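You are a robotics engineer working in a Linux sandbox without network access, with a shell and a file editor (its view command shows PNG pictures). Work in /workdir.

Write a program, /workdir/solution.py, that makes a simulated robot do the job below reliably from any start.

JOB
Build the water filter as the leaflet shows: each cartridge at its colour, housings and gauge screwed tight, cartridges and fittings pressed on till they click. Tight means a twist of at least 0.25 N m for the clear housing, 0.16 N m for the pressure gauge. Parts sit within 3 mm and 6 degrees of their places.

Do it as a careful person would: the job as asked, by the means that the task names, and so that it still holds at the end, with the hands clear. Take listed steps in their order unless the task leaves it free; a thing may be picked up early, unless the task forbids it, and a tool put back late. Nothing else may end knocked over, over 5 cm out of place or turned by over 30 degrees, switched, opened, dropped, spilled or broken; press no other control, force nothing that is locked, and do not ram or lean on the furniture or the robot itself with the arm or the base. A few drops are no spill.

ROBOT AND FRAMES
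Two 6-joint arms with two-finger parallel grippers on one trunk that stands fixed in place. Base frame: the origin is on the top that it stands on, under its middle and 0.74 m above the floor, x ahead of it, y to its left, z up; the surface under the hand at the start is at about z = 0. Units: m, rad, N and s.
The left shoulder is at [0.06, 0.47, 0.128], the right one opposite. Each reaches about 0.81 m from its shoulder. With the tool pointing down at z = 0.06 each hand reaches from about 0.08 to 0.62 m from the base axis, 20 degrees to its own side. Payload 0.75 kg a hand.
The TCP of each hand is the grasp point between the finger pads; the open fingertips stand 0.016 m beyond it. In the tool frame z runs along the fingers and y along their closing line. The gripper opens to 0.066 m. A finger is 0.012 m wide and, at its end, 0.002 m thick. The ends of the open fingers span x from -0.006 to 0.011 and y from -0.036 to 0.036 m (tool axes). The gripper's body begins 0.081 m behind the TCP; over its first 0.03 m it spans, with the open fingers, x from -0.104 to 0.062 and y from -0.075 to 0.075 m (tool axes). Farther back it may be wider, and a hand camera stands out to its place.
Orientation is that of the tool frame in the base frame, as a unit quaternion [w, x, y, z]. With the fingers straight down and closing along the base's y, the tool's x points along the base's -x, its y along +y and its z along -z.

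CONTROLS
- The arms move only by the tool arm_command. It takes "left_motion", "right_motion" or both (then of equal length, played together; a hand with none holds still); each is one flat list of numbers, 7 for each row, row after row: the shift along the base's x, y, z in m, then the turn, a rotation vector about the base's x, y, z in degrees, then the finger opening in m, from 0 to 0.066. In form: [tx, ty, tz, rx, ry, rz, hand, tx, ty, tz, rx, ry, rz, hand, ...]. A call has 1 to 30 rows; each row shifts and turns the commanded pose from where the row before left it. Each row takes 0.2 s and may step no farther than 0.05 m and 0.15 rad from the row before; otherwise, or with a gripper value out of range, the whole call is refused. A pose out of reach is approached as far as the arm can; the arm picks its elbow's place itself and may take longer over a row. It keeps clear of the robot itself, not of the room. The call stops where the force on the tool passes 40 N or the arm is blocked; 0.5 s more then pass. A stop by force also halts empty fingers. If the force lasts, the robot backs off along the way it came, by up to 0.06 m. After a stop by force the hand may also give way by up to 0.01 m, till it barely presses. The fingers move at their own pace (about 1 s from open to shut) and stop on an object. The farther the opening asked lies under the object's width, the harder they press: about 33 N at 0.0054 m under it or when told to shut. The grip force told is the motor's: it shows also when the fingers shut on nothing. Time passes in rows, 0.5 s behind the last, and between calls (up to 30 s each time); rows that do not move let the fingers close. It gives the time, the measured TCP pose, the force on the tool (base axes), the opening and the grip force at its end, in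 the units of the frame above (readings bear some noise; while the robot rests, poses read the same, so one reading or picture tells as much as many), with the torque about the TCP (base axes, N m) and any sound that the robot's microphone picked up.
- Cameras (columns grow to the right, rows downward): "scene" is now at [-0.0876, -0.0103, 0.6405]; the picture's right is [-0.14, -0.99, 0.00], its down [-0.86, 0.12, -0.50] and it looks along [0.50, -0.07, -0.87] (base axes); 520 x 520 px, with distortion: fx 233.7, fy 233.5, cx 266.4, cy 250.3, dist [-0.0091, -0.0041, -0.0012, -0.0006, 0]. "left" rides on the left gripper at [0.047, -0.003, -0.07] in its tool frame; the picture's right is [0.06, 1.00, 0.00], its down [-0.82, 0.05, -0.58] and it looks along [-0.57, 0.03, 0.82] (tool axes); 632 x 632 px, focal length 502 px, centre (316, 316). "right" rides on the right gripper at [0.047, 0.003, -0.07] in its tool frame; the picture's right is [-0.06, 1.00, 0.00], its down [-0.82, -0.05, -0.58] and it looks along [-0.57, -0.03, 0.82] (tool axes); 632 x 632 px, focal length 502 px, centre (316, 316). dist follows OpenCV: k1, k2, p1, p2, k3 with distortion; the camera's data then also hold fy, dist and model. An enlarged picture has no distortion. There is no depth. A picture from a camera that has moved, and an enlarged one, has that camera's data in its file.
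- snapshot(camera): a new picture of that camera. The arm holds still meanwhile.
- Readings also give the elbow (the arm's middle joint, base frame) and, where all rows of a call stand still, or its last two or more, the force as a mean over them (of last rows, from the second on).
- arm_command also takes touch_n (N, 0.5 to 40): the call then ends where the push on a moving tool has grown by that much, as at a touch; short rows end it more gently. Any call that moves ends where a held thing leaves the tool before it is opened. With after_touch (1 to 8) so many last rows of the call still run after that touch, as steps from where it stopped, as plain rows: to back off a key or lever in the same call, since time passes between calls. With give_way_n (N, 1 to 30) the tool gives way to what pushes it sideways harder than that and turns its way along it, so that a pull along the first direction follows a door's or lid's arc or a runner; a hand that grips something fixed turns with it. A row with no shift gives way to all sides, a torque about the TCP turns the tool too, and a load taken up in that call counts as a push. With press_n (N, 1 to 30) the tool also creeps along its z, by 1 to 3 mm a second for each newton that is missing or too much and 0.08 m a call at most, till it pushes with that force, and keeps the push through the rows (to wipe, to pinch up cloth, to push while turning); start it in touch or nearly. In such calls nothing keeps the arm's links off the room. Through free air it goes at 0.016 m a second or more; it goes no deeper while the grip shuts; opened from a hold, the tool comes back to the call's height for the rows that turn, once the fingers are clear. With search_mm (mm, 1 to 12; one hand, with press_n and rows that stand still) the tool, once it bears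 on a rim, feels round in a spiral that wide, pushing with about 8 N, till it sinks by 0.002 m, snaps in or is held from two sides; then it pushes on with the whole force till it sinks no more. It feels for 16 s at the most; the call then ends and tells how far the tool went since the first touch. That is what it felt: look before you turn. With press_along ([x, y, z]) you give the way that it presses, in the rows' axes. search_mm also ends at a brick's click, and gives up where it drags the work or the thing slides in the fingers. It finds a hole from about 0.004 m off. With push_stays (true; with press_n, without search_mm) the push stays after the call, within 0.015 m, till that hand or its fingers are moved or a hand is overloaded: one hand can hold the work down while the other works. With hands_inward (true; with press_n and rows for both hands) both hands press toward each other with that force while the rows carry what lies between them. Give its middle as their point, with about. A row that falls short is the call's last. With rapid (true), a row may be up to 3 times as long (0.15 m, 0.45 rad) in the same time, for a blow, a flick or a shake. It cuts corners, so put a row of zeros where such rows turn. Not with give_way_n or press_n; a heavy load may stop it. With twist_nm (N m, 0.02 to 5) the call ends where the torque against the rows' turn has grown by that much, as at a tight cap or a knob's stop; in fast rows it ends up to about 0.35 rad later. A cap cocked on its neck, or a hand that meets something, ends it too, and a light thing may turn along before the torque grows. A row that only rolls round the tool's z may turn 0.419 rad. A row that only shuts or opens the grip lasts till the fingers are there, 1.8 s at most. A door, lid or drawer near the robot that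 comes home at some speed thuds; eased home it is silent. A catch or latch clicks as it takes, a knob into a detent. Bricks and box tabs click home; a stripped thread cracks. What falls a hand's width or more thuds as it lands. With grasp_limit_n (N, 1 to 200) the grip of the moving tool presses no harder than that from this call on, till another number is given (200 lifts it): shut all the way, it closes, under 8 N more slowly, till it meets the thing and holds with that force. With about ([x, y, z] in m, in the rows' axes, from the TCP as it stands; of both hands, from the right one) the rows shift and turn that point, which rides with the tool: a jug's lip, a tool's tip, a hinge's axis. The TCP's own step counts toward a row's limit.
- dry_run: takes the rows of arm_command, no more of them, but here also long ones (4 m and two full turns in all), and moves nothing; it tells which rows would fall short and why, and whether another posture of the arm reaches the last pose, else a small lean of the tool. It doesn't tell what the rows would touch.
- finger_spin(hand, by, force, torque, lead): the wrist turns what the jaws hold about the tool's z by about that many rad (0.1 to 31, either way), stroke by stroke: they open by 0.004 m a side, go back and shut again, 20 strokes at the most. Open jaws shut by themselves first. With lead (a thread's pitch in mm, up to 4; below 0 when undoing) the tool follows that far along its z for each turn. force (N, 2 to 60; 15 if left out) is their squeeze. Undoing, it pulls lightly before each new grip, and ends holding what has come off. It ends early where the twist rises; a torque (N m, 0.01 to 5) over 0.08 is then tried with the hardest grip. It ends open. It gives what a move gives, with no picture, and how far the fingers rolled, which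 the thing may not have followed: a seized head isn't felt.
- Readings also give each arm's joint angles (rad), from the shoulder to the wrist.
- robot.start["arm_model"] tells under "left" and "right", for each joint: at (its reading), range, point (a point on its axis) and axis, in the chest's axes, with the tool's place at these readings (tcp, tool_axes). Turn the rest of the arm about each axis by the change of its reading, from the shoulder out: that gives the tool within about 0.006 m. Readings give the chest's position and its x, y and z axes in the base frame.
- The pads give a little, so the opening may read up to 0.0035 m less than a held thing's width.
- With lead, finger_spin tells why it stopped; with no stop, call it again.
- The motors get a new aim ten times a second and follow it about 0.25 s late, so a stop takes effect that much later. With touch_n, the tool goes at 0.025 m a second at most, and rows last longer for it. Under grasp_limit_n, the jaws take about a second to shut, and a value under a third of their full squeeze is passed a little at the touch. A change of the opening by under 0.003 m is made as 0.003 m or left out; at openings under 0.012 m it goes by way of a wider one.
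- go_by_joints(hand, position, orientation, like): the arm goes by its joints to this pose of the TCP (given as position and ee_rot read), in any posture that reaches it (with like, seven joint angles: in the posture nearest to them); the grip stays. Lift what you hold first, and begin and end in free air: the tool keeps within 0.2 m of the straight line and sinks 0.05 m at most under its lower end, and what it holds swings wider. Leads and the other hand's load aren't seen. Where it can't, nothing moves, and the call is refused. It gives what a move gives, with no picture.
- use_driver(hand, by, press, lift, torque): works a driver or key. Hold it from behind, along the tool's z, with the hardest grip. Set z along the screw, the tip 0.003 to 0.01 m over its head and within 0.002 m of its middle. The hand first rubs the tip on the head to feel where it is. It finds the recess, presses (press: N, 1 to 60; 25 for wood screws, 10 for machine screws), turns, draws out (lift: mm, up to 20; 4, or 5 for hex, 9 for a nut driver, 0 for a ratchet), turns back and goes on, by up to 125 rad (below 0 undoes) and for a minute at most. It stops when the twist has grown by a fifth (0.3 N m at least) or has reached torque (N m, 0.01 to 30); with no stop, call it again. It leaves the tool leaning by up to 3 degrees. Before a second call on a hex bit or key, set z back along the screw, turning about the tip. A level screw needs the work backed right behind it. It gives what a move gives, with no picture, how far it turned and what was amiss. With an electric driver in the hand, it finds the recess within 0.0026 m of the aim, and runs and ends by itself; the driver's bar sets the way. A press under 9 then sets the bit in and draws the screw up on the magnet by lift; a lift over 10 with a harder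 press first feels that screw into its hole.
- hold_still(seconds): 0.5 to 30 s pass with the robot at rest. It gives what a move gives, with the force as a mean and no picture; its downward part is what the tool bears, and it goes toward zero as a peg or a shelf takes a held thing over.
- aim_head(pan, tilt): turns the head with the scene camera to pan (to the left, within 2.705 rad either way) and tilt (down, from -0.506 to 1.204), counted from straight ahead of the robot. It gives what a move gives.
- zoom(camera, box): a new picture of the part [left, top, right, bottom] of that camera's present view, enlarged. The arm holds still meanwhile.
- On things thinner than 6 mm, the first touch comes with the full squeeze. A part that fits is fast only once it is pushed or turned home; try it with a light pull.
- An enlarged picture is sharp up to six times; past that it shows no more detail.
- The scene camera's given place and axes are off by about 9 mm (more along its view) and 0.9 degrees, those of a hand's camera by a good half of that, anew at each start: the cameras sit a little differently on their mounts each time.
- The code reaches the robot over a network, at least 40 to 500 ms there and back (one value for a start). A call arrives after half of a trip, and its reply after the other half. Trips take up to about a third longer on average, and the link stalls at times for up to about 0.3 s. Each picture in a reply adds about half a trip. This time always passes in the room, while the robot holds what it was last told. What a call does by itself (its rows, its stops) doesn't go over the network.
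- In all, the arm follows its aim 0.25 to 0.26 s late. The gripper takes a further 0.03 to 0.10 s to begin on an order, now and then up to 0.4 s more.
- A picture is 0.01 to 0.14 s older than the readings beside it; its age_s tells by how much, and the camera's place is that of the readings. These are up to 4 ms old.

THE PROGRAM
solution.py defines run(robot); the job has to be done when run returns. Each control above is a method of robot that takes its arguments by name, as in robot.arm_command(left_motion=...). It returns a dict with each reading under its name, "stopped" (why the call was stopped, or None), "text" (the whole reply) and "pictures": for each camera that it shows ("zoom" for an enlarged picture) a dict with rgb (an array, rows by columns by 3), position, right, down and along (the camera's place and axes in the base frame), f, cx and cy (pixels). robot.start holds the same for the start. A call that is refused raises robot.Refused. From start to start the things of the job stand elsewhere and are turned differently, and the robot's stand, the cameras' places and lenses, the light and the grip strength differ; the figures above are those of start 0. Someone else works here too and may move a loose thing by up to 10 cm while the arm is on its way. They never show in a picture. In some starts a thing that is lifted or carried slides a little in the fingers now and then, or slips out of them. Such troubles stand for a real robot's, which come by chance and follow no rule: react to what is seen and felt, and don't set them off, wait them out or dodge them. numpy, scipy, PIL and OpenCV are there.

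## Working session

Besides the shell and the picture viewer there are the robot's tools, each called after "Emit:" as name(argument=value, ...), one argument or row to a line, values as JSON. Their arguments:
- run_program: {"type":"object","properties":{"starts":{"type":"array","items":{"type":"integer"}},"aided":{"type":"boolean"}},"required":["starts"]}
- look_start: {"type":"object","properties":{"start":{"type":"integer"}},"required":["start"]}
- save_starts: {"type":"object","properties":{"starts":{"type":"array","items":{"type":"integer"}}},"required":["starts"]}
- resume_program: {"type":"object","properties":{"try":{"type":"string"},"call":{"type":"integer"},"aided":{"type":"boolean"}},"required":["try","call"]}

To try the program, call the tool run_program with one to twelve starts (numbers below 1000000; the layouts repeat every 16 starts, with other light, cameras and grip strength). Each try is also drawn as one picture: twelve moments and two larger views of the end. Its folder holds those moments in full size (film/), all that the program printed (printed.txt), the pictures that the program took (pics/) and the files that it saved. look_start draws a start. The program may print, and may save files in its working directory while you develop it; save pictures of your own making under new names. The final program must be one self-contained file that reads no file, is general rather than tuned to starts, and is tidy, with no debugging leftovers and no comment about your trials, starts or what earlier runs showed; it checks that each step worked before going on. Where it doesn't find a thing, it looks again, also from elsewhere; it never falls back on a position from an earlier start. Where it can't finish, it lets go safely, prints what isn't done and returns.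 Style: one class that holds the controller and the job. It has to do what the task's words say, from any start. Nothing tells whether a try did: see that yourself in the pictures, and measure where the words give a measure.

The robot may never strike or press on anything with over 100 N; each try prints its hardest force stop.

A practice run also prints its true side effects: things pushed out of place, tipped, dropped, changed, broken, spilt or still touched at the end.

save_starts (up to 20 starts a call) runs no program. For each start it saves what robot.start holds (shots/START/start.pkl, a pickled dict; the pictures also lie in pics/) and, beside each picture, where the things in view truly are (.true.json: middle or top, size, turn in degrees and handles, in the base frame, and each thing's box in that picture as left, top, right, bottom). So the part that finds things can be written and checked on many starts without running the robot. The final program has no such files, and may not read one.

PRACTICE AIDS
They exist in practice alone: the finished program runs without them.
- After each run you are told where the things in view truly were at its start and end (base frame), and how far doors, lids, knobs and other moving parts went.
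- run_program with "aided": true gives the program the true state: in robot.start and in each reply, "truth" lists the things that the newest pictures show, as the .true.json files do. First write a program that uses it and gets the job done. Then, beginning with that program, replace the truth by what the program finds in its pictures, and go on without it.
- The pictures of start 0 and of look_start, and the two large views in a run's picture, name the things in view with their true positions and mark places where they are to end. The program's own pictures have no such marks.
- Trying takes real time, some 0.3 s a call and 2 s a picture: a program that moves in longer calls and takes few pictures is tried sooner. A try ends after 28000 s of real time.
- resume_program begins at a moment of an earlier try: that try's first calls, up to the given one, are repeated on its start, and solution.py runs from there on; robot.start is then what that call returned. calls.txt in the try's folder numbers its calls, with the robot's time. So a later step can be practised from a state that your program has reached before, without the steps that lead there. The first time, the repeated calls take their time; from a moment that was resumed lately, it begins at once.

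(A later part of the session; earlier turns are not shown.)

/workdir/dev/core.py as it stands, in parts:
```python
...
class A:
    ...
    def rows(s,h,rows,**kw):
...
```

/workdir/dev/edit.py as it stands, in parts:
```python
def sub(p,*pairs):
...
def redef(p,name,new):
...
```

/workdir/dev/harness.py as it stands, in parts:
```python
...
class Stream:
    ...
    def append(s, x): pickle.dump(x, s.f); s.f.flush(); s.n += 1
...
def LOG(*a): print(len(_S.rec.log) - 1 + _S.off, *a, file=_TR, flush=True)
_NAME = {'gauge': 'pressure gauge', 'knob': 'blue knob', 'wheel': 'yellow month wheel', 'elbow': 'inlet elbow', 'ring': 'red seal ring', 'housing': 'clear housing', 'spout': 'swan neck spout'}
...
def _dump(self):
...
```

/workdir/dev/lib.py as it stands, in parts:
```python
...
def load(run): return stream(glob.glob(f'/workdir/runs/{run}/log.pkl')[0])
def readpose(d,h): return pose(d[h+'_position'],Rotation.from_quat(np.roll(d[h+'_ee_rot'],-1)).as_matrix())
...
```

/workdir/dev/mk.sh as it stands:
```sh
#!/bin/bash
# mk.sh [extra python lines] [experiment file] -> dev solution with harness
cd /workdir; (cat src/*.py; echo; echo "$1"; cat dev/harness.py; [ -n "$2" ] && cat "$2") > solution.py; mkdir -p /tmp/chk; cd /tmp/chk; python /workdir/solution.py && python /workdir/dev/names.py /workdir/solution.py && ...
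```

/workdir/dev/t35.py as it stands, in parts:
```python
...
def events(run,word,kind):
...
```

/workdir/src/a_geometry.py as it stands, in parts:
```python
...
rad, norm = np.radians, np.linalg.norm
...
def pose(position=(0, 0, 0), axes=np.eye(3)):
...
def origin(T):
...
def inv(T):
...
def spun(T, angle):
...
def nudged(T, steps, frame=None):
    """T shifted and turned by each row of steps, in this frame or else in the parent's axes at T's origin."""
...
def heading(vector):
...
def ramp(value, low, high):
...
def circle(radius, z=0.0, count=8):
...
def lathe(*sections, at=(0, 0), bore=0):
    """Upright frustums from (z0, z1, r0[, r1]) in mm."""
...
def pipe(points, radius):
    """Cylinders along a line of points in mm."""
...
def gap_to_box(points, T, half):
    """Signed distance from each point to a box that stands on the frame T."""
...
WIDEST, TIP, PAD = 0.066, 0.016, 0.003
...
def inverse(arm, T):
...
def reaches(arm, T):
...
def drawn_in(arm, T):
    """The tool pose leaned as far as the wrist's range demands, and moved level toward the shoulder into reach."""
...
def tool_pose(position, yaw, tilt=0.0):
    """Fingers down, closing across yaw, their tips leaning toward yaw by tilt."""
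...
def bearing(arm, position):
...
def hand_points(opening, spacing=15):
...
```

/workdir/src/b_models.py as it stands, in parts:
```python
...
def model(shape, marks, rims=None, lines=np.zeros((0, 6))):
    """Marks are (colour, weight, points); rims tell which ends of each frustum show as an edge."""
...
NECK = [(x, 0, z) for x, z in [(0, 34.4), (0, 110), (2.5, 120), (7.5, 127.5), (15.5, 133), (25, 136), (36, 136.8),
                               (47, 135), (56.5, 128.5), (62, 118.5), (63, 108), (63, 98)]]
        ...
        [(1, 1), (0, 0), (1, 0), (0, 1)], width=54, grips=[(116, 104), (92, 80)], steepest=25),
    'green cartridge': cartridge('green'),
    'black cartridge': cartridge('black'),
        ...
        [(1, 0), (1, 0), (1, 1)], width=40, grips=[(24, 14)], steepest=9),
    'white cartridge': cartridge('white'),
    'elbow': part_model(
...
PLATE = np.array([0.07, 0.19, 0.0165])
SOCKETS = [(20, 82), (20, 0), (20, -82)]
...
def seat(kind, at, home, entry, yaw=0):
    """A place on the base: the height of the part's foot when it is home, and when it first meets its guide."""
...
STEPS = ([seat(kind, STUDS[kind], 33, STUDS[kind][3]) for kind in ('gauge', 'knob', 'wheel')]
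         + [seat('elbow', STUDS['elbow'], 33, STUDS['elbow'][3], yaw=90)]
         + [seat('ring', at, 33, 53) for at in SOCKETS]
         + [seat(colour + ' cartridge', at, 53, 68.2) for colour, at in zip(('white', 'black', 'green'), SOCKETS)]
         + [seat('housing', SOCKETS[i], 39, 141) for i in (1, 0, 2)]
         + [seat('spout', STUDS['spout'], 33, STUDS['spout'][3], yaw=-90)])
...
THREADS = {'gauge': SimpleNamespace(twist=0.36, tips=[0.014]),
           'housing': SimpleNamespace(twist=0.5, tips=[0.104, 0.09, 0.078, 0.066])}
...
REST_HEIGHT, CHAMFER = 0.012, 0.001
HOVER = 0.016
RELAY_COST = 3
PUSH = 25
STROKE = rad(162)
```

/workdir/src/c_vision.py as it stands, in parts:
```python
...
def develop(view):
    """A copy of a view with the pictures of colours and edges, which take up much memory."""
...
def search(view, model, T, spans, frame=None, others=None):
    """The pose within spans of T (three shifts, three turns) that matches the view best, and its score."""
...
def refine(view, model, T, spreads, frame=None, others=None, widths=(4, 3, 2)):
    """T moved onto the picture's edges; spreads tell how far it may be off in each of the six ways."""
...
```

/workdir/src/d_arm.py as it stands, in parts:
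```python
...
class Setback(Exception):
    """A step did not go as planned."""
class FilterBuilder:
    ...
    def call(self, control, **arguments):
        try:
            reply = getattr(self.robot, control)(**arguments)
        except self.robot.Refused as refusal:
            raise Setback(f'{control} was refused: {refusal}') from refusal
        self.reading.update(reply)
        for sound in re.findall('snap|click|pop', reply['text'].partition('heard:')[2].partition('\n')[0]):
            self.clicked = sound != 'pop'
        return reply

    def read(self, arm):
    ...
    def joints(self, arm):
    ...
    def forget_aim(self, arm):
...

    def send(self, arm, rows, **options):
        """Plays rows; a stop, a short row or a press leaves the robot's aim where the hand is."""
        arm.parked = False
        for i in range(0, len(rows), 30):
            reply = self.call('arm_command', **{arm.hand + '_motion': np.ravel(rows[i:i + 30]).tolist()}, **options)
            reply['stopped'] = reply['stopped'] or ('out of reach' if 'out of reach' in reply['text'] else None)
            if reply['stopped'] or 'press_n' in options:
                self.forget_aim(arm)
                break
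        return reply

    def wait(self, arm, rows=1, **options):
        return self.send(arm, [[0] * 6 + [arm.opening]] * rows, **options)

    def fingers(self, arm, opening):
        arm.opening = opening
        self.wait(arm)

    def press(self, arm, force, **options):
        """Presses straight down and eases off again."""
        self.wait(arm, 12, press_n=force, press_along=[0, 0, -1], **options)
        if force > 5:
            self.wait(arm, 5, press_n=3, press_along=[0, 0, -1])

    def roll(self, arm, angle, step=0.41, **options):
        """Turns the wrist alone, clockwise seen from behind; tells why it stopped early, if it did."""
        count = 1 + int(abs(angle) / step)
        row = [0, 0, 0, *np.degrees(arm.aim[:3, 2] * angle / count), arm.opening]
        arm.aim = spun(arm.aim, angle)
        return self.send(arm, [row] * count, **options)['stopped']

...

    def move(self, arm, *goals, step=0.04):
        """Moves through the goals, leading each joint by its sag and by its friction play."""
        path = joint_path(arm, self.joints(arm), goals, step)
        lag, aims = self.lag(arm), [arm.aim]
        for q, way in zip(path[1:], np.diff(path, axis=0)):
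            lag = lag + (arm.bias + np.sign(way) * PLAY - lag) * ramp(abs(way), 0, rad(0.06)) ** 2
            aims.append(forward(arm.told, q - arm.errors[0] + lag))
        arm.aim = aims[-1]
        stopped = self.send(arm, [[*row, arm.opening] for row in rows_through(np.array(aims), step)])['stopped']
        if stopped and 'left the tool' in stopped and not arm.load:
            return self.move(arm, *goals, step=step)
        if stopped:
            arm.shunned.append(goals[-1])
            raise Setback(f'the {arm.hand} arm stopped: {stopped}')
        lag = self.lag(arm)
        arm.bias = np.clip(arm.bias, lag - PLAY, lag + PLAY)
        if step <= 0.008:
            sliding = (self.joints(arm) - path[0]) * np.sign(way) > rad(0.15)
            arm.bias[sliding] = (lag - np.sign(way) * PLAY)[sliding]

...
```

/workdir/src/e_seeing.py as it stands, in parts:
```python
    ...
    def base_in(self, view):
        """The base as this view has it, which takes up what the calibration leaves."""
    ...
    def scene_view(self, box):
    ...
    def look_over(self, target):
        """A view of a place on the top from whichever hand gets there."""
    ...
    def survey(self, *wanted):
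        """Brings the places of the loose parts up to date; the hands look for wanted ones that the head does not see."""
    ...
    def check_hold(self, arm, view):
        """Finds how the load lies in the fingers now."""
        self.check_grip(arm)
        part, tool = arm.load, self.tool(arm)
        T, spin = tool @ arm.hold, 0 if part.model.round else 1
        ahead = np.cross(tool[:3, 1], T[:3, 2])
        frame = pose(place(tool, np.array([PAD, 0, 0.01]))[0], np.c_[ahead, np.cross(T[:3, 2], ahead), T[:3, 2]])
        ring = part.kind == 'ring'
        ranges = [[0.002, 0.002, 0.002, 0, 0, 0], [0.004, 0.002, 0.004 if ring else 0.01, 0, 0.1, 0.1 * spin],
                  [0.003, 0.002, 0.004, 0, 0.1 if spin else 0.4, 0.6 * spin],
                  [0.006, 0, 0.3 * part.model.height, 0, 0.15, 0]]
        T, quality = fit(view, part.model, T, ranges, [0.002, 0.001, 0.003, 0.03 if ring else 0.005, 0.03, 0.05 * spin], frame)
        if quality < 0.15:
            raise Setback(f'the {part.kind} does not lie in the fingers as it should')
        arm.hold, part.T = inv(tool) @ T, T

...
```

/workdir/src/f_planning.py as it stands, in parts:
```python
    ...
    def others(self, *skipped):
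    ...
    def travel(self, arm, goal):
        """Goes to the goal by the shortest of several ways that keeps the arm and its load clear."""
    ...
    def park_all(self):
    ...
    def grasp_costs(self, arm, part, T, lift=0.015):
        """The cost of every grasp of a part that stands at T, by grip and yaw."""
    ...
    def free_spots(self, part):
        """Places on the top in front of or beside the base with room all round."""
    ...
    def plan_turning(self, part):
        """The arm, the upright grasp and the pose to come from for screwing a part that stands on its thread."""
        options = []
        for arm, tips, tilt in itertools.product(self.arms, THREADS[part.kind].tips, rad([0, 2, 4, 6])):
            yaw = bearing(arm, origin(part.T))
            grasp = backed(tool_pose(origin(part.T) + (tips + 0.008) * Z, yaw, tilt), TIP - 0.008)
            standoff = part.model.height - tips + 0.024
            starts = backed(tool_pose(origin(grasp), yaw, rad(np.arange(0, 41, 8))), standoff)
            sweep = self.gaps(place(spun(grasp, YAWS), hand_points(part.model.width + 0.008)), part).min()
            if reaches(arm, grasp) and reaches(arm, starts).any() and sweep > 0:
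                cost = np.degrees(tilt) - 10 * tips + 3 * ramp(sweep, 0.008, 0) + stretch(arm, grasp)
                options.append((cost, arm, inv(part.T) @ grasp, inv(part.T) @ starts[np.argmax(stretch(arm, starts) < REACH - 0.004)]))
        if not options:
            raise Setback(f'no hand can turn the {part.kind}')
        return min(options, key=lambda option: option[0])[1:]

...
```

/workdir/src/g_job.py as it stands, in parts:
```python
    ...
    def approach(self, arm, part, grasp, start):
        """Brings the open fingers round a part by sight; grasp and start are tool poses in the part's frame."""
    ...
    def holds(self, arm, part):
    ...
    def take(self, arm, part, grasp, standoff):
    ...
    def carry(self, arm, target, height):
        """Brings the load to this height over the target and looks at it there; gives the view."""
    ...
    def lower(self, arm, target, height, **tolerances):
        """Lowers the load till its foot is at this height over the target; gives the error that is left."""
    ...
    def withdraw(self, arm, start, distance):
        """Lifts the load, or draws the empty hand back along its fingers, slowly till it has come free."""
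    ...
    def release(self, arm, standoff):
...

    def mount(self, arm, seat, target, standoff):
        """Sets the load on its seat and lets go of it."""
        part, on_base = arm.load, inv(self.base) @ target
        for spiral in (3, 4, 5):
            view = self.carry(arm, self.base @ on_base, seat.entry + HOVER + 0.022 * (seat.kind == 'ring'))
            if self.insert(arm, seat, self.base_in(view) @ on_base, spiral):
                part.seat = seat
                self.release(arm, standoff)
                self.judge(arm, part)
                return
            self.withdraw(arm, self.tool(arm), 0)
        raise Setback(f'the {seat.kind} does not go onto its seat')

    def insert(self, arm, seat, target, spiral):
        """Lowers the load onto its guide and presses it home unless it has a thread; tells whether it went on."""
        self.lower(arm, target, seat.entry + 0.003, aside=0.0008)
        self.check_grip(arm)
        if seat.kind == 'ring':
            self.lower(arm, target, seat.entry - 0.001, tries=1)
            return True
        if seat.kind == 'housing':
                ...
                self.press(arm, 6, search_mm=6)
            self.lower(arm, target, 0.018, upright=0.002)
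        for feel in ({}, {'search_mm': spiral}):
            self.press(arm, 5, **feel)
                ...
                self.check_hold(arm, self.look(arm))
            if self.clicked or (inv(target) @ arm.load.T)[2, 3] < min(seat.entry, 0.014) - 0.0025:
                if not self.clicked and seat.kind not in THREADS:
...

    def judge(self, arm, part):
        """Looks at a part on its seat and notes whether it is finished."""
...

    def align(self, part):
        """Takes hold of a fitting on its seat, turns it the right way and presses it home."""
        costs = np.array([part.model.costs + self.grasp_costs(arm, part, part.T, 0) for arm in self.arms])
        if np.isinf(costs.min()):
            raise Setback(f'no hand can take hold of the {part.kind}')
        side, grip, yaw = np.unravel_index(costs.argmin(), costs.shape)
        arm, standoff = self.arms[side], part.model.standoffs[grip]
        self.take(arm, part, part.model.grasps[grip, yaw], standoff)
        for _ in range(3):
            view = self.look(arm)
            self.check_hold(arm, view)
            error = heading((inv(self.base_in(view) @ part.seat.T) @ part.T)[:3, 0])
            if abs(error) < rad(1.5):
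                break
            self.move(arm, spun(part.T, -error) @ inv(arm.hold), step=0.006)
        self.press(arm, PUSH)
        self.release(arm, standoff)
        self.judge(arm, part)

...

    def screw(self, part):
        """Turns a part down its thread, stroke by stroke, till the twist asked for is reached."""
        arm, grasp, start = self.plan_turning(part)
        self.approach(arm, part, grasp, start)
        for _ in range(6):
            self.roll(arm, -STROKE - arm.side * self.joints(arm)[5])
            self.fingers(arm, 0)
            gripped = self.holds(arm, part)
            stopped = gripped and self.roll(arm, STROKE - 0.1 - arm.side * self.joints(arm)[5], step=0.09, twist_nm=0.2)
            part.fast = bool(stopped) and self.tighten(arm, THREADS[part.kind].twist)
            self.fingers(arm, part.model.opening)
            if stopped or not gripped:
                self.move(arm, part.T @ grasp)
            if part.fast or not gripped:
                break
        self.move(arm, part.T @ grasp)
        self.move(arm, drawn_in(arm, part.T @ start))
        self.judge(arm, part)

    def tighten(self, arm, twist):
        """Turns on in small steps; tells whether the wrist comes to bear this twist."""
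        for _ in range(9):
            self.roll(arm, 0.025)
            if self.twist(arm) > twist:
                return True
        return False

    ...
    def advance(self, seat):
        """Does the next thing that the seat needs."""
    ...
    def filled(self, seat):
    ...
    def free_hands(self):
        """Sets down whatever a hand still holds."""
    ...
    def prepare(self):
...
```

```bash
cd /workdir/dev; cat > t54.py <<'E'
from lib import *
for run,i in [('018_start4',341),('018_start7',219),('027_start0',171),('027_start3',105),('027_start3',150),('028_start1',111),('028_start1',209),('028_start2',217),('028_start3',186),('029_start1',83),('032_start6',129),('032_start9',109),('036_start96',108)]:
    L=load(run);n,kw,r=L[i];h=next(k[:-7] for k in kw if k.endswith('_motion'))
    # last grip
    for j in range(i,0,-1):
        m=L[j][1].get(h+'_motion')
        if m and m[-1]>0.001: break
    g=L[j+1][2];T=readpose(r,h);G=readpose(g,h)
    tr0=next((L[k][2].get('truth') for k in range(j,0,-1) if not isinstance(L[k][2],str) and L[k][2].get('pictures')),None)
    near=min(tr0,key=lambda t:norm(np.array(t['centre'])-origin(G))) if tr0 else None
    after=[t for k in range(i,len(L)) if not isinstance(L[k][2],str) and L[k][2].get('pictures') for t in (L[k][2].get('truth') or []) if near and t['name']==near['name']]
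    print(run,i,near and near['name'],'w%.4f'%g[h+'_grip_width'],'dt %.1f'%(r['t']-g['t']),'calls',i-j-1,'moved',(origin(T)-origin(G)).round(3),[(t['centre'],t.get('tilt')) for t in after[:1]])
E
python t54.py; cd ..; grep -c "" runs/03[2-7]*/trace.txt | tr '\n' ' '
```

```text
018_start4 341 inlet elbow w0.0200 dt -4.3 calls -1 moved [ 0.158 -0.458 -0.172] [([0.168, 0.359, 0.018], 0)]
018_start7 219 black cartridge w0.0198 dt -3.9 calls -1 moved [ 0.138 -0.426 -0.157] [([0.194, 0.232, 0.044], 0)]
runs/032_start0/trace.txt:263 runs/032_start13/trace.txt:92 runs/032_start3/trace.txt:28 runs/032_start5/trace.txt:35 runs/032_start6/trace.txt:193 runs/032_start9/trace.txt:315 runs/033_start0/trace.txt:45 runs/033_start13/trace.txt:43 runs/033_start22/trace.txt:43 runs/033_start27/trace.txt:44 runs/033_start5/trace.txt:43 runs/033_start9/trace.txt:45 runs/034_start9/trace.txt:193 runs/035_start100/trace.txt:2 runs/035_start103/trace.txt:3 runs/035_start104/trace.txt:3 runs/035_start105/trace.txt:2 runs/035_start106/trace.txt:2 runs/035_start107/trace.txt:2 runs/035_start108/trace.txt:2 runs/035_start110/trace.txt:2 runs/035_start111/trace.txt:1 runs/035_start96/trace.txt:2 runs/035_start97/trace.txt:2 runs/035_start98/trace.txt:2 runs/036_start96/trace.txt:60 runs/036_start98/trace.txt:59 runs/037_start112/trace.txt:1 runs/037_start113/trace.txt:274 runs/037_start114/trace.txt:208 runs/037_start115/trace.txt:341 runs/037_start116/trace.txt:240 runs/037_start119/trace.txt:58 runs/037_start120/trace.txt:1 runs/037_start121/trace.txt:227 runs/037_start122/trace.txt:294 runs/037_start125/trace.txt:326 Traceback (most recent call last):
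  File "/workdir/dev/t54.py", line 8, in <module>
    g=L[j+1][2];T=readpose(r,h);G=readpose(g,h)
      ~^^^^^
IndexError: list index out of range
```

```bash
cd /workdir; for a in "018_start4 341" "018_start7 219" "027_start0 171" "027_start3 105" "029_start1 83" "032_start6 129" "032_start9 109" "036_start96 108"; do set -- $a; echo "--- $1"; awk -v a=$(($2-12)) -v b=$(($2+14)) '$1>=a && $1<=b' runs/$1/trace.txt | cut -c1-110 | grep -v settle | head -9; done; cd dev; python calls.py 032_start6 122 130;  python calls.py 032_start9 103 110; python calls.py 036_start96 102 109
```

```text
--- 018_start4
333   base_in [-1.1 0.4 0.1]
333   inspect rel[2.1 -7.4 15.1] err[2.6 -0.8 0.6] lean31/31 q1.00
333 == ring t633 cpu44
341     arm_ row 4 (left hand): the held thing left the tool; the commanded pose is now the measured one
341 SETBACK the left arm stopped: stopped in row 4 (left hand): the held thing left the tool; the commanded po
341 == ring t650 cpu44
344   survey missing [] q0.48
344   plan right ring at [ 0.547 -0.077] tilt8 c3.6 seat
348   locate err[0.3 -1.6 0.0] lean0/0 q0.99
--- 018_start7
209   base_in [-0.8 1.6 0.0]
209   inspect rel[2.0 6.8 11.4] err[1.0 -3.8 -2.9] lean25/31 q1.00
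209 == ring t420 cpu34
219     arm_ row 4 (left hand): the held thing left the tool; the commanded pose is now the measured one
219 SETBACK the left arm stopped: stopped in row 4 (left hand): the held thing left the tool; the commanded po
219 == ring t438 cpu34
230   base_in [-0.1 0.8 -2.9]
230   inspect rel[-0.2 7.2 12.8] err[-0.1 -1.7 -1.5] lean23/31 q0.84
230 == ring t455 cpu35
--- 027_start0
160   base_in [0.0 0.0 0.2] q0.74
160   inspect rel[-0.7 -0.4 4.2] err[-0.9 -0.6 4.5] lean5/0 q0.74
160 == ring t293 cpu36
171     arm_ row 4 (right hand): the held thing left the tool; the commanded pose is now the measured one
171 SETBACK the right arm stopped: stopped in row 4 (right hand): the held thing left the tool; the commanded 
--- 027_start3
97   base_in [0.0 0.0 -0.4] q0.83
97   inspect rel[-0.1 0.4 14.1] err[-0.1 0.3 1.2] lean18/18 q0.83
97 == ring t164 cpu32
105     arm_ row 4 (left hand): the held thing left the tool; the commanded pose is now the measured one
105 SETBACK the left arm stopped: stopped in row 4 (left hand): the held thing left the tool; the commanded po
105 == ring t181 cpu32
108   survey missing [] q0.28
108   plan right ring at [ 0.532 -0.075] tilt8 c3.5 seat
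112   locate err[1.9 -1.5 1.3] lean0/0 q0.85
--- 029_start1
72   locate err[0.3 -0.4 0.2] lean0/0 q0.88
83     arm_ row 4 (left hand): the held thing left the tool; the commanded pose is now the measured one
83 SETBACK the left arm stopped: stopped in row 4 (left hand): the held thing left the tool; the commanded pos
83 RESULT None
86 == ring t172 cpu33
89   survey missing [] q-0.16
89   plan left ring at [0.487 0.057] tilt0 c3.3 seat
92   locate err[0.3 0.3 0.5] lean0/0 q0.88
--- 032_start6
118   survey missing [] q0.36
118   plan right knob at [ 0.202 -0.47 ] tilt0 c0.0 seat
122   locate err[-1.7 -0.4 0.1] lean0/0 q0.46
129     arm_ heard: thud|row 10 (right hand): the held thing left the tool; the commanded pose is now the meas
129 SETBACK the right arm stopped: stopped in row 10 (right hand): the held thing left the tool; the commanded
132 == knob t306 cpu36
135   survey missing [] q0.65
135   plan right knob at [ 0.248 -0.28 ] tilt8 c0.4 seat
139   locate err[-0.6 -0.4 -0.1] lean0/0 q0.36
--- 032_start9
99   survey missing [] q0.49
99   plan right knob at [ 0.207 -0.066] tilt0 c0.0 seat
102   locate err[-0.1 -1.9 -0.4] lean0/0 q0.43
109     arm_ row 5 (right hand): the held thing left the tool; the commanded pose is now the measured one
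109 SETBACK the right arm stopped: stopped in row 5 (right hand): the held thing left the tool; the commanded 
112 == knob t290 cpu36
115   survey missing [] q-0.42
115   plan right knob at [ 0.207 -0.065] tilt0 c0.0 seat
118   locate err[-0.3 -2.0 0.1] lean0/0 q0.44
--- 036_start96
96   follow_base [-0.0 0.0 0.0] q0.80
98   survey missing [] q0.51
98   plan left gauge at [0.34 0.34] tilt0 c0.0 seat
101   locate err[-1.0 -0.9 0.4] lean0/0 q0.89
108     arm_ row 6 (left hand): the held thing left the tool; the commanded pose is now the measured one
108 SETBACK the left arm stopped: stopped in row 6 (left hand): the held thing left the tool; the commanded po
111 == gauge t235 cpu50
113   follow_base [-0.0 0.0 0.0] q0.80
122 snapshot
123 r 5 [ -0.4  -2.8 -34.8] [-0.4  0.3 -0.7] g57 -> [ 211.6 -464.7   43.9] tilt2 F [ 1. -1.  1.] w57.0  
124 r 5 [  0.4   1.5 -13.6] [ 0.1  0.1 -0.1] g57 -> [ 212.1 -462.7   29.1] tilt2 F [ 1. -0.  2.] w57.0  
125 r 3 [ 3.3 -1.1 -1.1] [-0.3 -1.2  0.3] g57 -> [ 215.7 -463.5   28. ] tilt1 F [1. 1. 1.] w57.0  
126 r 1 [0. 0. 0.] [0 0 0] g0 -> [ 215.4 -463.5   27.3] tilt1 F [-0.  0.  1.] w32.4  
127 r 6 [ 4.3  0.3 20.1] [ 0.1 -1.7  0.1] g0 -> [ 215.1 -462.6   43.6] tilt1 F [ 0. -0. -3.] w32.4  
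128 r 5 [-1.   0.5 61. ] [0.1 0.  0.2] g0 -> [ 216.6 -463.8  104.2] tilt1 F [ 0. -1. -2.] w32.4  
129 r 13 [ 12.4 314.   -7.2] [-0.5  1.5 57.8] g0 -> [ 238.6 -187.5  102.9] tilt1 F [-2. -2. -0.] w0.0  stopped in row 10 (right hand): the held thing left the tool; the comm
130 r 1 [0. 0. 0.] [0. 0. 0.] g57 -> [ 238.6 -187.5  102.9] tilt1 F [ 0.  1. -0.] w56.9  
103 r 5 [  6.    3.3 -34.8] [ 0.4 -0.  -0.5] g57 -> [219.  -48.1  41.8] tilt2 F [-0. -0.  2.] w57.0  
104 r 5 [  1.7  -1.1 -13.4] [-0.3 -0.1 -0.7] g57 -> [221.  -48.7  29.6] tilt2 F [0. 1. 2.] w57.0  
105 r 4 [-0.2 -0.5 -4.1] [ 0.5 -0.2 -0. ] g57 -> [220.8 -50.3  21.6] tilt2 F [0. 3. 0.] w57.0  
106 r 4 [0.4 3.1 5.4] [ 0.1  0.2 -0.1] g57 -> [219.8 -50.1  24.6] tilt2 F [-1. -4. -0.] w57.0  
107 r 1 [0. 0. 0.] [0 0 0] g0 -> [220.1 -49.9  25.1] tilt2 F [-1. -2. -0.] w32.5  
108 r 7 [ 0.6  2.1 26.2] [ 1.2 -0.5  0.1] g0 -> [220.  -49.1  40.1] tilt2 F [-1.  1. -3.] w32.5  
109 r 5 [-1.6 -1.4 60.6] [0.  0.1 0.2] g0 -> [220.4 -48.   99.7] tilt2 F [ 0.  0. -2.] w0.0  stopped in row 5 (right hand): the held thing left the tool; the comma
110 r 1 [0. 0. 0.] [0. 0. 0.] g57 -> [220.7 -48.1  99.9] tilt2 F [-0.  1.  0.] w56.5  
102 l 4 [ -2.9  -1.6 -35.2] [0.2 0.2 0.3] g64 -> [356.8 327.   47.6] tilt2 F [ 1. -1.  2.] w66.0  
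103 l 5 [ -1.5   1.9 -13.5] [-0.   0.3  0.4] g64 -> [354.3 328.4  34.4] tilt2 F [1. 0. 1.] w66.0  
104 l 3 [ 1.4  0.8 -3.2] [-0.1 -1.1 -0.3] g64 -> [356.4 329.   30.8] tilt3 F [0. 1. 1.] w66.0  
105 l 1 [0. 0. 0.] [0 0 0] g0 -> [356.  328.5  29.5] tilt3 F [ 1. -1.  5.] w38.4  
106 l 6 [ 3.9 -1.8 22.6] [-0.6 -1.3 -0. ] g0 -> [354.2 329.6  42.8] tilt3 F [ 0. -0. -3.] w38.4  
107 l 5 [-0.9  0.7 60.6] [-0.  0.  0.] g0 -> [353.9 329.1 102.5] tilt3 F [ 1.  1. -3.] w38.4  
108 l 10 [ -30.9 -237.5   -8.2] [  0.4   0.9 -21.7] g0 -> [337.6 132.4 102.5] tilt3 F [-0.  2. -0.] w0.0  stopped in row 6 (left hand): the held thing left the tool; the comman
109 l 1 [0. 0. 0.] [0. 0. 0.] g64 -> [337.6 131.9 102.5] tilt3 F [-1. -0. -1.] w63.5  
```

```bash
cd /workdir/dev; cat > t55.py <<'E'
from lib import *
data=pickle.load(open('/tmp/spout.pkl','rb'))
def mk(r,marks,foot=(0,0)):
    m=model(np.vstack([lathe((0, 28.7, 16), (28.7, 34.4, 16, 11)), pipe(NECK, r)]),marks,[foot, (1, 1)] + [(0, 0)] * 11);m.round=False;return m
top=[(x,0,z) for x,_,z in NECK[4:9]]
side=[(x,s,z) for x,_,z in NECK[4:9] for s in(-9,9)]
V=dict(old=mk(4,[('grey', 1, circle(9, 34)), ('grey', -1, circle(26, 30))],(1,0)),
  r33=mk(3.3,[('grey', 1, circle(9, 34)), ('grey', -1, circle(26, 30))]),
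  m33=mk(3.3,[('grey', 1, circle(13.5, 31.5)),('grey',1,top), ('grey', -.5, circle(26, 30))]),
  m30=mk(3,[('grey', 1, circle(13.5, 31.5)),('grey',1,top), ('grey', -.5, circle(26, 30))]),
  m40=mk(4,[('grey', 1, circle(13.5, 31.5)),('grey',1,top), ('grey', -.5, circle(26, 30))]))
rng=np.random.default_rng(0)
for r,i,n,p,T,tool in data:
    v=develop(p);print(r,i,n)
    if n!='scene' and abs(heading((inv(tool)@T)[:3,0]))<2: continue
    for k,m in V.items():
        E=[]
        for j in range(3):
            T0=nudged(T,rng.normal(size=6)*[.004,.004,0,0,0,.08])
            T1,q=search(v,m,T0,[.014,.014,0,0,0,.25]);T1=refine(v,m,T1,[.003,.003,.002,0,0,.05])
            E.append(f'{(1e3*origin(T1-T)).round(1)} {np.degrees(heading((inv(T)@T1)[:3,0])):.1f} q{q:.2f}')
        print('  ',k,*E)
E
python t55.py
```

```text
113 780 locate
   old [ 0.8 -1.   1. ] -0.7 q0.47 [ 0.8 -1.   1. ] -0.7 q0.48 [ 0.9 -1.   0.6] -7.5 q0.47
   r33 [ 0.8 -1.1  0.8] -1.3 q0.46 [ 0.9 -1.   0.5] -2.5 q0.45 [ 0.8 -0.9  0.6] -8.8 q0.43
   m33 [ 0.8 -0.9  0.3] -2.6 q0.59 [ 0.8 -0.9  0.3] -2.6 q0.58 [ 0.8 -0.9  0.4] -2.6 q0.58
   m30 [ 0.9 -1.   0.6] -1.1 q0.58 [ 0.8 -1.   1.1] -1.9 q0.59 [ 0.8 -0.9  0.3] -2.3 q0.59
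   m40 [ 0.8 -1.   1. ] -0.7 q0.66 [ 0.8 -1.   1.2] -0.6 q0.66 [ 0.8 -1.   1.2] -0.7 q0.66
113 795 check_hold
   old [-0.5 -0.6  0.1] 16.7 q0.23 [-0.5 -0.6  0.1] -4.2 q0.21 [-0.6 -0.5  0.3] 1.4 q0.23
   r33 [-0.5 -0.6 -0.2] 8.7 q0.19 [-0.5 -0.6 -0.1] 2.2 q0.18 [-0.5 -0.6 -0.2] -2.3 q0.24
   m33 [-0.5 -0.6  0. ] 14.3 q0.42 [-0.5 -0.6  0.1] 9.6 q0.40 [-0.5 -0.6  0.1] 16.0 q0.44
   m30 [-0.5 -0.6 -0. ] 11.2 q0.39 [-0.5 -0.6 -0. ] -4.3 q0.37 [-0.5 -0.6 -0.3] 4.8 q0.34
   m40 [-0.5 -0.6  0. ] -5.0 q0.48 [-0.5 -0.6  0.1] -7.0 q0.53 [-0.5 -0.6  0.1] -9.5 q0.51
113 802 inspect
   old [-0.3 -0.2  0.6] 4.4 q0.12 [-0.1 -0.4 -1. ] -2.0 q0.20 [-0.2 -0.3 -0.2] -4.9 q0.12
   r33 [-0.2 -0.2  0.4] -1.9 q0.20 [-0.2 -0.2  0.4] -1.7 q0.20 [-0.2 -0.2  0.4] -1.8 q0.20
   m33 [-0.1 -0.3 -0.6] 0.3 q0.53 [-0.2 -0.2  0.3] 0.2 q0.50 [-0.1 -0.3 -0.4] 0.3 q0.55
   m30 [ 0.1 -0.4 -1.4] 0.8 q0.51 [-0.1 -0.3 -0.1] -0.3 q0.53 [-0.2 -0.3 -0.2] -3.8 q0.48
   m40 [-0.1 -0.4 -0.9] -2.0 q0.55 [-0.2 -0.3 -0. ] -0.4 q0.55 [-0.2 -0.3  0.2] -0.5 q0.55
113 808 locate
113 213 scene
   old [ 1.3 -0.9  0.9] -3.7 q0.33 [ 1.3 -0.9  0.7] -3.2 q0.34 [ 1.  -0.6  1. ] -2.5 q0.34
   r33 [ 1.2 -0.6  0.9] -4.0 q0.36 [-1.4  0.9  0.6] -3.4 q0.36 [-0.2  0.2  0.8] -3.1 q0.34
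   m33 [ 1.8 -1.2  0.2] -3.8 q0.27 [ 1.7 -1.1  0.3] -3.9 q0.27 [ 2.3 -1.5 -0.2] -3.8 q0.27
   m30 [ 2.6 -1.4 -0.2] -3.4 q0.27 [ 1.7 -0.4  0.6] -5.0 q0.28 [ 1.6 -1.1  0.2] -3.9 q0.26
   m40 [ 1.9 -1.5  0.2] -3.6 q0.25 [ 2.1 -1.7 -0.3] -1.2 q0.24 [ 1.8 -1.2  0.1] -3.3 q0.26
115 1284 locate
115 1314 locate
115 1344 inspect
115 195 scene
   old [-2.7  0.3  0.1] -1.3 q0.42 [-2.8  0.4  0.1] -1.2 q0.41 [-2.9  0.4  0.1] -1.2 q0.41
   r33 [-3.6  1.   0.1] -0.0 q0.48 [-5.4  2.6 -0.1] -0.1 q0.47 [-5.   2.2 -0.2] -0.1 q0.47
   m33 [-4.7  2.  -0.1] -0.1 q0.48 [-2.9  0.4 -0. ] 0.0 q0.48 [-3.1  0.6 -0. ] 0.0 q0.48
   m30 [-3.1  0.7  0. ] 0.1 q0.46 [-4.4  1.8  0.1] 0.1 q0.48 [-3.5  1.   0.2] -0.0 q0.48
   m40 [-3.9  1.2  0. ] -1.0 q0.47 [-3.   0.6  0. ] -1.1 q0.46 [-3.5  0.9  0.1] -1.2 q0.48
122 777 locate
122 204 scene
   old [-0.4  0.3  0.3] 0.8 q0.31 [-0.7  0.4  0.5] 0.6 q0.33 [-5.8  8.8 -0.2] 1.4 q0.33
   r33 [-4.4 10.1 -0.2] 9.6 q0.37 [-2.7  8.9 -0.4] 3.4 q0.37 [-4.  10.  -0.2] 6.3 q0.37
   m33 [-0.2  0.5 -0.2] 0.6 q0.38 [ 0.1  0.2 -0.6] 0.6 q0.38 [-0.1  0.5 -0.2] 0.6 q0.39
   m30 [-0.3  0.5 -0. ] -0.0 q0.38 [-0.3  0.4 -0. ] -0.1 q0.37 [-0.3  0.5 -0. ] -0.0 q0.37
   m40 [-0.2  0.7 -0.1] 1.2 q0.39 [-0.4  0.7 -0. ] 1.0 q0.39 [-0.1  0.7 -0.2] 1.2 q0.39
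125 1198 locate
125 214 scene
   old [-1.1  0.7 -0.3] 2.0 q0.53 [-1.4  0.9  0.4] 1.2 q0.57 [-1.4  0.8  0.3] 1.2 q0.58
   r33 [-1.   0.7  0. ] 0.7 q0.57 [-1.7  1.1  0.4] 2.3 q0.55 [-1.7  1.1  0.3] 2.6 q0.56
   m33 [-1.4  1.   0.3] 1.6 q0.54 [-1.3  0.9  0.2] 1.8 q0.54 [-1.4  0.8  0.1] 1.9 q0.55
   m30 [-1.6  1.1  0.3] 2.7 q0.55 [-1.4  1.   0.4] 1.7 q0.55 [-1.4  1.   0.3] 1.8 q0.55
   m40 [-1.1  0.7 -0.1] 1.5 q0.51 [-1.2  0.7  0. ] 1.3 q0.54 [-1.2  0.8  0.1] 1.5 q0.54
```

```bash
cd /workdir; cp -r src /tmp/src_037; cat > /tmp/e1.py <<'E'
import sys;sys.path.insert(0,'/workdir/dev')
from edit import *
sub('src/b_models.py',("""[('grey', 1, circle(9, 34)), ('grey', -1, circle(26, 30))],
        [(1, 0), (1, 1)] + [(0, 0)] * 10 + [(0, 1)], width=8, grips=[(88, 72), (60, 48)], steepest=9),""",
"""[('grey', 1, circle(13.5, 31.5)), ('grey', 1, NECK[4:9]), ('grey', -0.5, circle(26, 30))],
        [(0, 0), (1, 1)] + [(0, 0)] * 11, width=8, grips=[(88, 72)], steepest=9),"""),
("for i in (1, 0, 2)]","for i in range(3)]"),("[seat('housing', SOCKETS[i], 39, 141) for i in range(3)]","[seat('housing', at, 39, 141) for at in SOCKETS]"),
("HOVER = 0.016\n","HOVER = 0.016\nSLACK = 0.01\n"))
redef('src/d_arm.py','send','''
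    def send(self, arm, rows, **options):
        """Plays rows. A stop or a short row leaves the robot's aim where the hand is, and a press shifts it there."""
        arm.parked = False
        for i in range(0, len(rows), 30):
            reply = self.call('arm_command', **{arm.hand + '_motion': np.ravel(rows[i:i + 30]).tolist()}, **options)
            self.listen(arm, reply['text'].partition('heard:')[2].partition('\\n')[0])
            stopped = reply['stopped'] or ('out of reach' if 'out of reach' in reply['text'] else None)
            if stopped:
                self.forget_aim(arm)
                return stopped
        if 'press_n' in options:
            arm.aim = pose(origin(self.read(arm)), arm.aim[:3, :3])
        return None

    def listen(self, arm, heard):
        """Notes a click; a pop tells that the push fit under the hand has come undone."""
        for sound in re.findall('snap|click|pop', heard):
            self.clicked = sound != 'pop'
            for part in self.parts:
                if sound == 'pop' and part.kind not in ('ring', *THREADS) and norm((part.T - self.tool(arm))[:2, 3]) < 0.035:
                    part.fast = part.done = False
''')
sub('src/d_arm.py',("""        for sound in re.findall('snap|click|pop', reply['text'].partition('heard:')[2].partition('\\n')[0]):
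            self.clicked = sound != 'pop'
""",""),("[row] * count, **options)['stopped']","[row] * count, **options)"),
("def move(self, arm, *goals, step=0.04):","def move(self, arm, *goals, step=0.04, tries=3):"),
("""step)])['stopped']
        if stopped and 'left the tool' in stopped and not arm.load:
            return self.move(arm, *goals, step=step)
""","""step)])
        if stopped and tries and ('out of reach' in stopped or 'left the tool' in stopped and not arm.load):
            nearest = norm(inverse(arm, np.array(goals)) - self.joints(arm), axis=1).argmin()
            self.move(arm, *goals[nearest:], step=step, tries=tries - 1)
            return
"""))
sub('src/f_planning.py',("hand_points(part.model.width + 0.008)), part).min()","hand_points(part.model.width + SLACK, 9)), part).min()"),
("and sweep > 0:","and sweep > 0.002:"),
("np.degrees(tilt) - 10 * tips + 3 * ramp(sweep, 0.008, 0)","0.5 * np.degrees(tilt) - 10 * tips + 6 * ramp(sweep, 0.009, 0.002)"),
("rad([0, 2, 4, 6])","rad([0, 2, 4, 6, 8])"))
sub('src/e_seeing.py',("T, spin = tool @ arm.hold, 0 if part.model.round else 1","T, spin = tool @ arm.hold, int(part.kind == 'elbow')"))
redef('src/g_job.py','mount','''
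    def mount(self, arm, seat, target, standoff):
        """Sets the load on its seat and lets go of it."""
        part, on_base = arm.load, inv(self.base) @ target
        for spiral in (3, 4, 5):
            view = self.carry(arm, self.base @ on_base, seat.entry + HOVER + 0.022 * (seat.kind == 'ring'))
            target = self.base_in(view) @ on_base
            try:
                if self.insert(arm, seat, target, spiral):
                    part.seat = seat
            finally:
                if not part.seat:
                    depth = seat.entry - (inv(target) @ self.tool(arm) @ arm.hold)[2, 3]
                    self.withdraw(arm, self.tool(arm), max(depth, 0) + HOVER)
            if part.seat:
                self.release(arm, standoff)
                self.judge(arm, part)
                return
        raise Setback(f'the {seat.kind} does not go onto its seat')
''')
sub('src/g_job.py',("""            self.lower(arm, target, 0.018, upright=0.002)
""","""            if self.lower(arm, target, 0.018, upright=0.002)[2] > 0.008:
                return False
            self.press(arm, 3)
            return True
"""),("< min(seat.entry, 0.014) - 0.0025:","< min(seat.entry, 0.014) - 0.0025:"))
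redef('src/g_job.py','align','''
    def align(self, part):
        """Takes hold of a fitting on its seat, turns it the right way and presses it home."""
        costs = np.array([part.model.costs + self.grasp_costs(arm, part, part.T, 0) for arm in self.arms])
        if np.isinf(costs.min()):
            raise Setback(f'no hand can take hold of the {part.kind}')
        side, grip, yaw = np.unravel_index(costs.argmin(), costs.shape)
        arm, standoff = self.arms[side], part.model.standoffs[grip]
        self.take(arm, part, part.model.grasps[grip, yaw], standoff)
        for _ in range(3):
            part.T = self.tool(arm) @ arm.hold
            error = heading((inv(self.base @ part.seat.T) @ part.T)[:3, 0])
            if abs(error) > rad(1):
                self.move(arm, spun(part.T, -error) @ inv(arm.hold), step=0.006)
        self.press(arm, PUSH)
        self.release(arm, standoff)
        self.judge(arm, part)
''')
redef('src/g_job.py','screw','''
    def screw(self, part):
        """Turns a part down its thread, stroke by stroke, till the twist asked for is reached."""
        arm, grasp, start = self.plan_turning(part)
        on_rim = (inv(self.base @ part.seat.T) @ part.T)[2, 3] > 0.011
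        self.approach(arm, part, grasp, start)
        if on_rim:
            self.fingers(arm, 0)
            self.press(arm, 6, search_mm=3)
        self.fingers(arm, part.model.width + SLACK)
        for _ in range(6):
            self.roll(arm, -STROKE - arm.side * self.joints(arm)[5], twist_nm=0.3)
            self.fingers(arm, 0)
            gripped = self.holds(arm, part)
            stopped = gripped and self.roll(arm, STROKE - 0.1 - arm.side * self.joints(arm)[5], step=0.09, twist_nm=0.2)
            part.fast = bool(stopped) and self.tighten(arm, THREADS[part.kind].twist)
            self.fingers(arm, part.model.width + SLACK)
            if stopped or not gripped:
                self.move(arm, part.T @ grasp)
            if part.fast or not gripped:
                break
        self.move(arm, part.T @ grasp)
        self.fingers(arm, part.model.opening)
        self.move(arm, drawn_in(arm, part.T @ start))
        self.judge(arm, part)
''')
redef('src/g_job.py','fill','')
redef('src/g_job.py','build','''
    def ordered_steps(self):
        """The leaflet's steps; of like parts, the one that is hardest to reach comes first, while it has no neighbours."""
        def nearness(seat):
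            return -min(norm(origin(self.base @ seat.T) - origin(arm.stand)) for arm in self.arms)

        return [seat for _, like in itertools.groupby(STEPS, lambda seat: seat.kind) for seat in sorted(like, key=nearness)]

    def assemble(self):
        """Works on the first unfinished step till none is left, or one has been tried too often."""
        steps = self.ordered_steps()
        tries = [0] * len(steps)
        while not all(map(self.filled, steps)):
            index = [*map(self.filled, steps)].index(False)
            tries[index] += 1
            if tries[index] > PATIENCE:
                return
            try:
                self.free_hands()
                self.advance(steps[index])
            except Setback as setback:
                print(f'{steps[index].kind}: {setback}')

    def build(self):
        try:
            self.prepare()
            self.assemble()
        except Setback as setback:
            print(setback)
        for _ in range(3):
            with suppress(Setback):
                self.free_hands()
                self.park_all()
        left = [seat.kind for seat in STEPS if not self.filled(seat)]
        print('Not done: ' + ', '.join(left) if left else 'The filter is built.')
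''')
sub('src/b_models.py',("PUSH = 25\n","PATIENCE = 14\nPUSH = 25\n"))
E
python /tmp/e1.py; grep -n "'stopped'\]\|self.wait(" src/*.py; sed -i 's/^    def wait(self, arm, rows=1, \*\*options):\n        return/X/' src/d_arm.py; cd dev; python t14.py 0 1 2 3 4 5 6 7 2>&1 | cut -c1-260
```

```text
src/d_arm.py:60:            stopped = reply['stopped'] or ('out of reach' if 'out of reach' in reply['text'] else None)
src/d_arm.py:81:        self.wait(arm)
src/d_arm.py:85:        self.wait(arm, 12, press_n=force, press_along=[0, 0, -1], **options)
src/d_arm.py:87:            self.wait(arm, 5, press_n=3, press_along=[0, 0, -1])
src/e_seeing.py:12:        self.wait(arm, 2)
0 gauL0 knoR8 wheL8 elbL0 rinR8c4 rinR0c3 rinR16c4 whiL8 blaR8 greL0c3>.18,-.00 greR0 houR0c5>.18,-.00 houL16/l0z120 houR16/r0z120 houR0/r0z120 spoR8c3 19
1 gauL0 knoR0 wheL8 elbL0 rinL0c3!gap2 rinR0c3 rinR16c4 whiL0 blaL0 greL0c3>.18,-.00 greR0 houR0c3>.18,-.00 houL0/l0z120 houR16/l0z120 houR0/r0z120 spoR0 19
2 gauL0 knoR0 wheL0 elbL8 rinL8c4 rinR0c3 rinR0c3 whiL0 blaL0 greL0c3>.18,-.00 greR0 houR0c3>.18,-.00 houL0/l0z120 houR16/l0z120 houR0/r0z120 spoR8 19
3 gauL0 knoR0 wheL0 elbL0 rinL0c3!gap-2 rinR8c3 rinR16c4 whiL0 blaL0 greL0c3>.18,-.00 greR0 houR0c3>.18,-.00 houL0/l0z120 houR16/l0z120 houR0/r0z120 spoR0 20
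4 gauL0 knoR0 wheL8 elbL16 rinR8c4 rinR8c4 rinR24c5 whiL8 blaL16 greL0c3>.18,-.00 greR0 houR0c5>.18,-.00 houL16/l0z120 houR16/r0z120 houR0/r0z120 spoR0 21
5 gauL0 knoR0 wheL0 elbL0 rinR0c3 rinR0c3 rinR8c4 whiL0 blaR0 greL0c3>.18,-.00 greR0 houR24/l0z120 houR8/r0z120 houR0/r0z120 spoR0 14
6 gauL0 knoR0 wheL8 elbL0 rinL0c3 rinR0c3 rinR0c3 whiL0 blaL0 greL16 houL24c3/l0z120 houR8/l0z120 houR0/r0z120 spoR8c5 10
7 gauL0 knoR0 wheL0 elbL0c4 rinL8c3 rinR0c3 rinR8c4 whiL0 blaL8 greL0c3>.18,-.00 greR0 houL24/l0z120 houR24/r6z120 houR8/r0z120 spoR0 15
```

```bash
cd /workdir; cat > dev/x7.py <<'E'

def fill(self, seat, n=5):
    for _ in range(n):
        if self.filled(seat): return True
        try: self.free_hands(); self.advance(seat)
        except Setback as e: pass
    return self.filled(seat)
def drop(self, kind, rng):
    part = next(p for p in self.parts if p.kind == kind and not p.seat); m = part.model
    costs = np.array([m.costs + self.grasp_costs(arm, part, part.T) for arm in self.arms])
    side, grip, yaw = np.unravel_index(costs.argmin(), costs.shape); arm = self.arms[side]
    self.park_all(); self.take(arm, part, m.grasps[grip, yaw], m.standoffs[grip]); self.withdraw(arm, self.tool(arm), 0)
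    spots = self.free_spots(part); spots = spots[spots[:, 1] * arm.side < -0.05]
    room = np.array([min([norm(s - origin(p.T)) for p in self.others(part)] + [0.12, gap_to_box(s[None], self.base, PLATE)[0]]) for s in spots])
    for s in spots[np.argsort(-room + rng.normal(size=len(room)) * 0.01)][:20]:
        T = tool_pose(s + (0.075 + self.tool(arm)[2, 3] - 0.015) * Z, bearing(arm, s) + rng.uniform(-1, 1), rng.uniform(0.15, 0.6))
        if reaches(arm, T): break
    self.travel(arm, T); a = rng.uniform(0, 6.28); arm.load = None; arm.opening = WIDEST
    self.send(arm, [[0.02 * np.cos(a), 0.02 * np.sin(a), 0, 0, 0, 0, WIDEST]] * 2); self.forget_aim(arm)
    part.T = pose(s); self.park_all(); found = []
    for box in self.tiles:
        self.scene_view(box); found += [t for t in _S.rec.truth if t['name'] == _NAME.get(kind, kind)]
    if found: part.T = pose(np.array(min(found, key=lambda t: (not t.get('tilt'), norm(s - t['centre'])))['centre']) * [1, 1, 0])
    self.look_over(origin(part.T) + 0.015 * Z)
    t = [t for t in _S.rec.truth if t['name'] == _NAME.get(kind, kind)]
    _S.events.append(('fallen', len(_S.rec.log) - 1, [p is part for p in self.parts].index(True), _dump(self)))
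    LOG('DROP', kind, s.round(2), t and {k: v for k, v in min(t, key=lambda t: norm(origin(part.T) - t['centre'])).items() if k in ('centre', 'tilt', 'yaw')})
def build(self):
    self.prepare(); rng = np.random.default_rng(int(abs(self.base[0, 3]) * 1e7))
    print('spout', fill(self, STEPS[-1])); self.free_hands(); self.park_all(); self.survey()
    for kind in ['gauge', 'knob', 'wheel', 'elbow', ['white cartridge', 'housing', 'black cartridge', 'green cartridge'][rng.integers(4)]]:
        try: drop(self, kind, rng)
        except (Setback, StopIteration) as e: LOG('drop failed', kind, e); self.free_hands()
FilterBuilder.build = build
E
cat > dev/x6.py <<'E'
E
dev/mk.sh "" dev/x7.py
```

```text
1675 /workdir/solution.py
```

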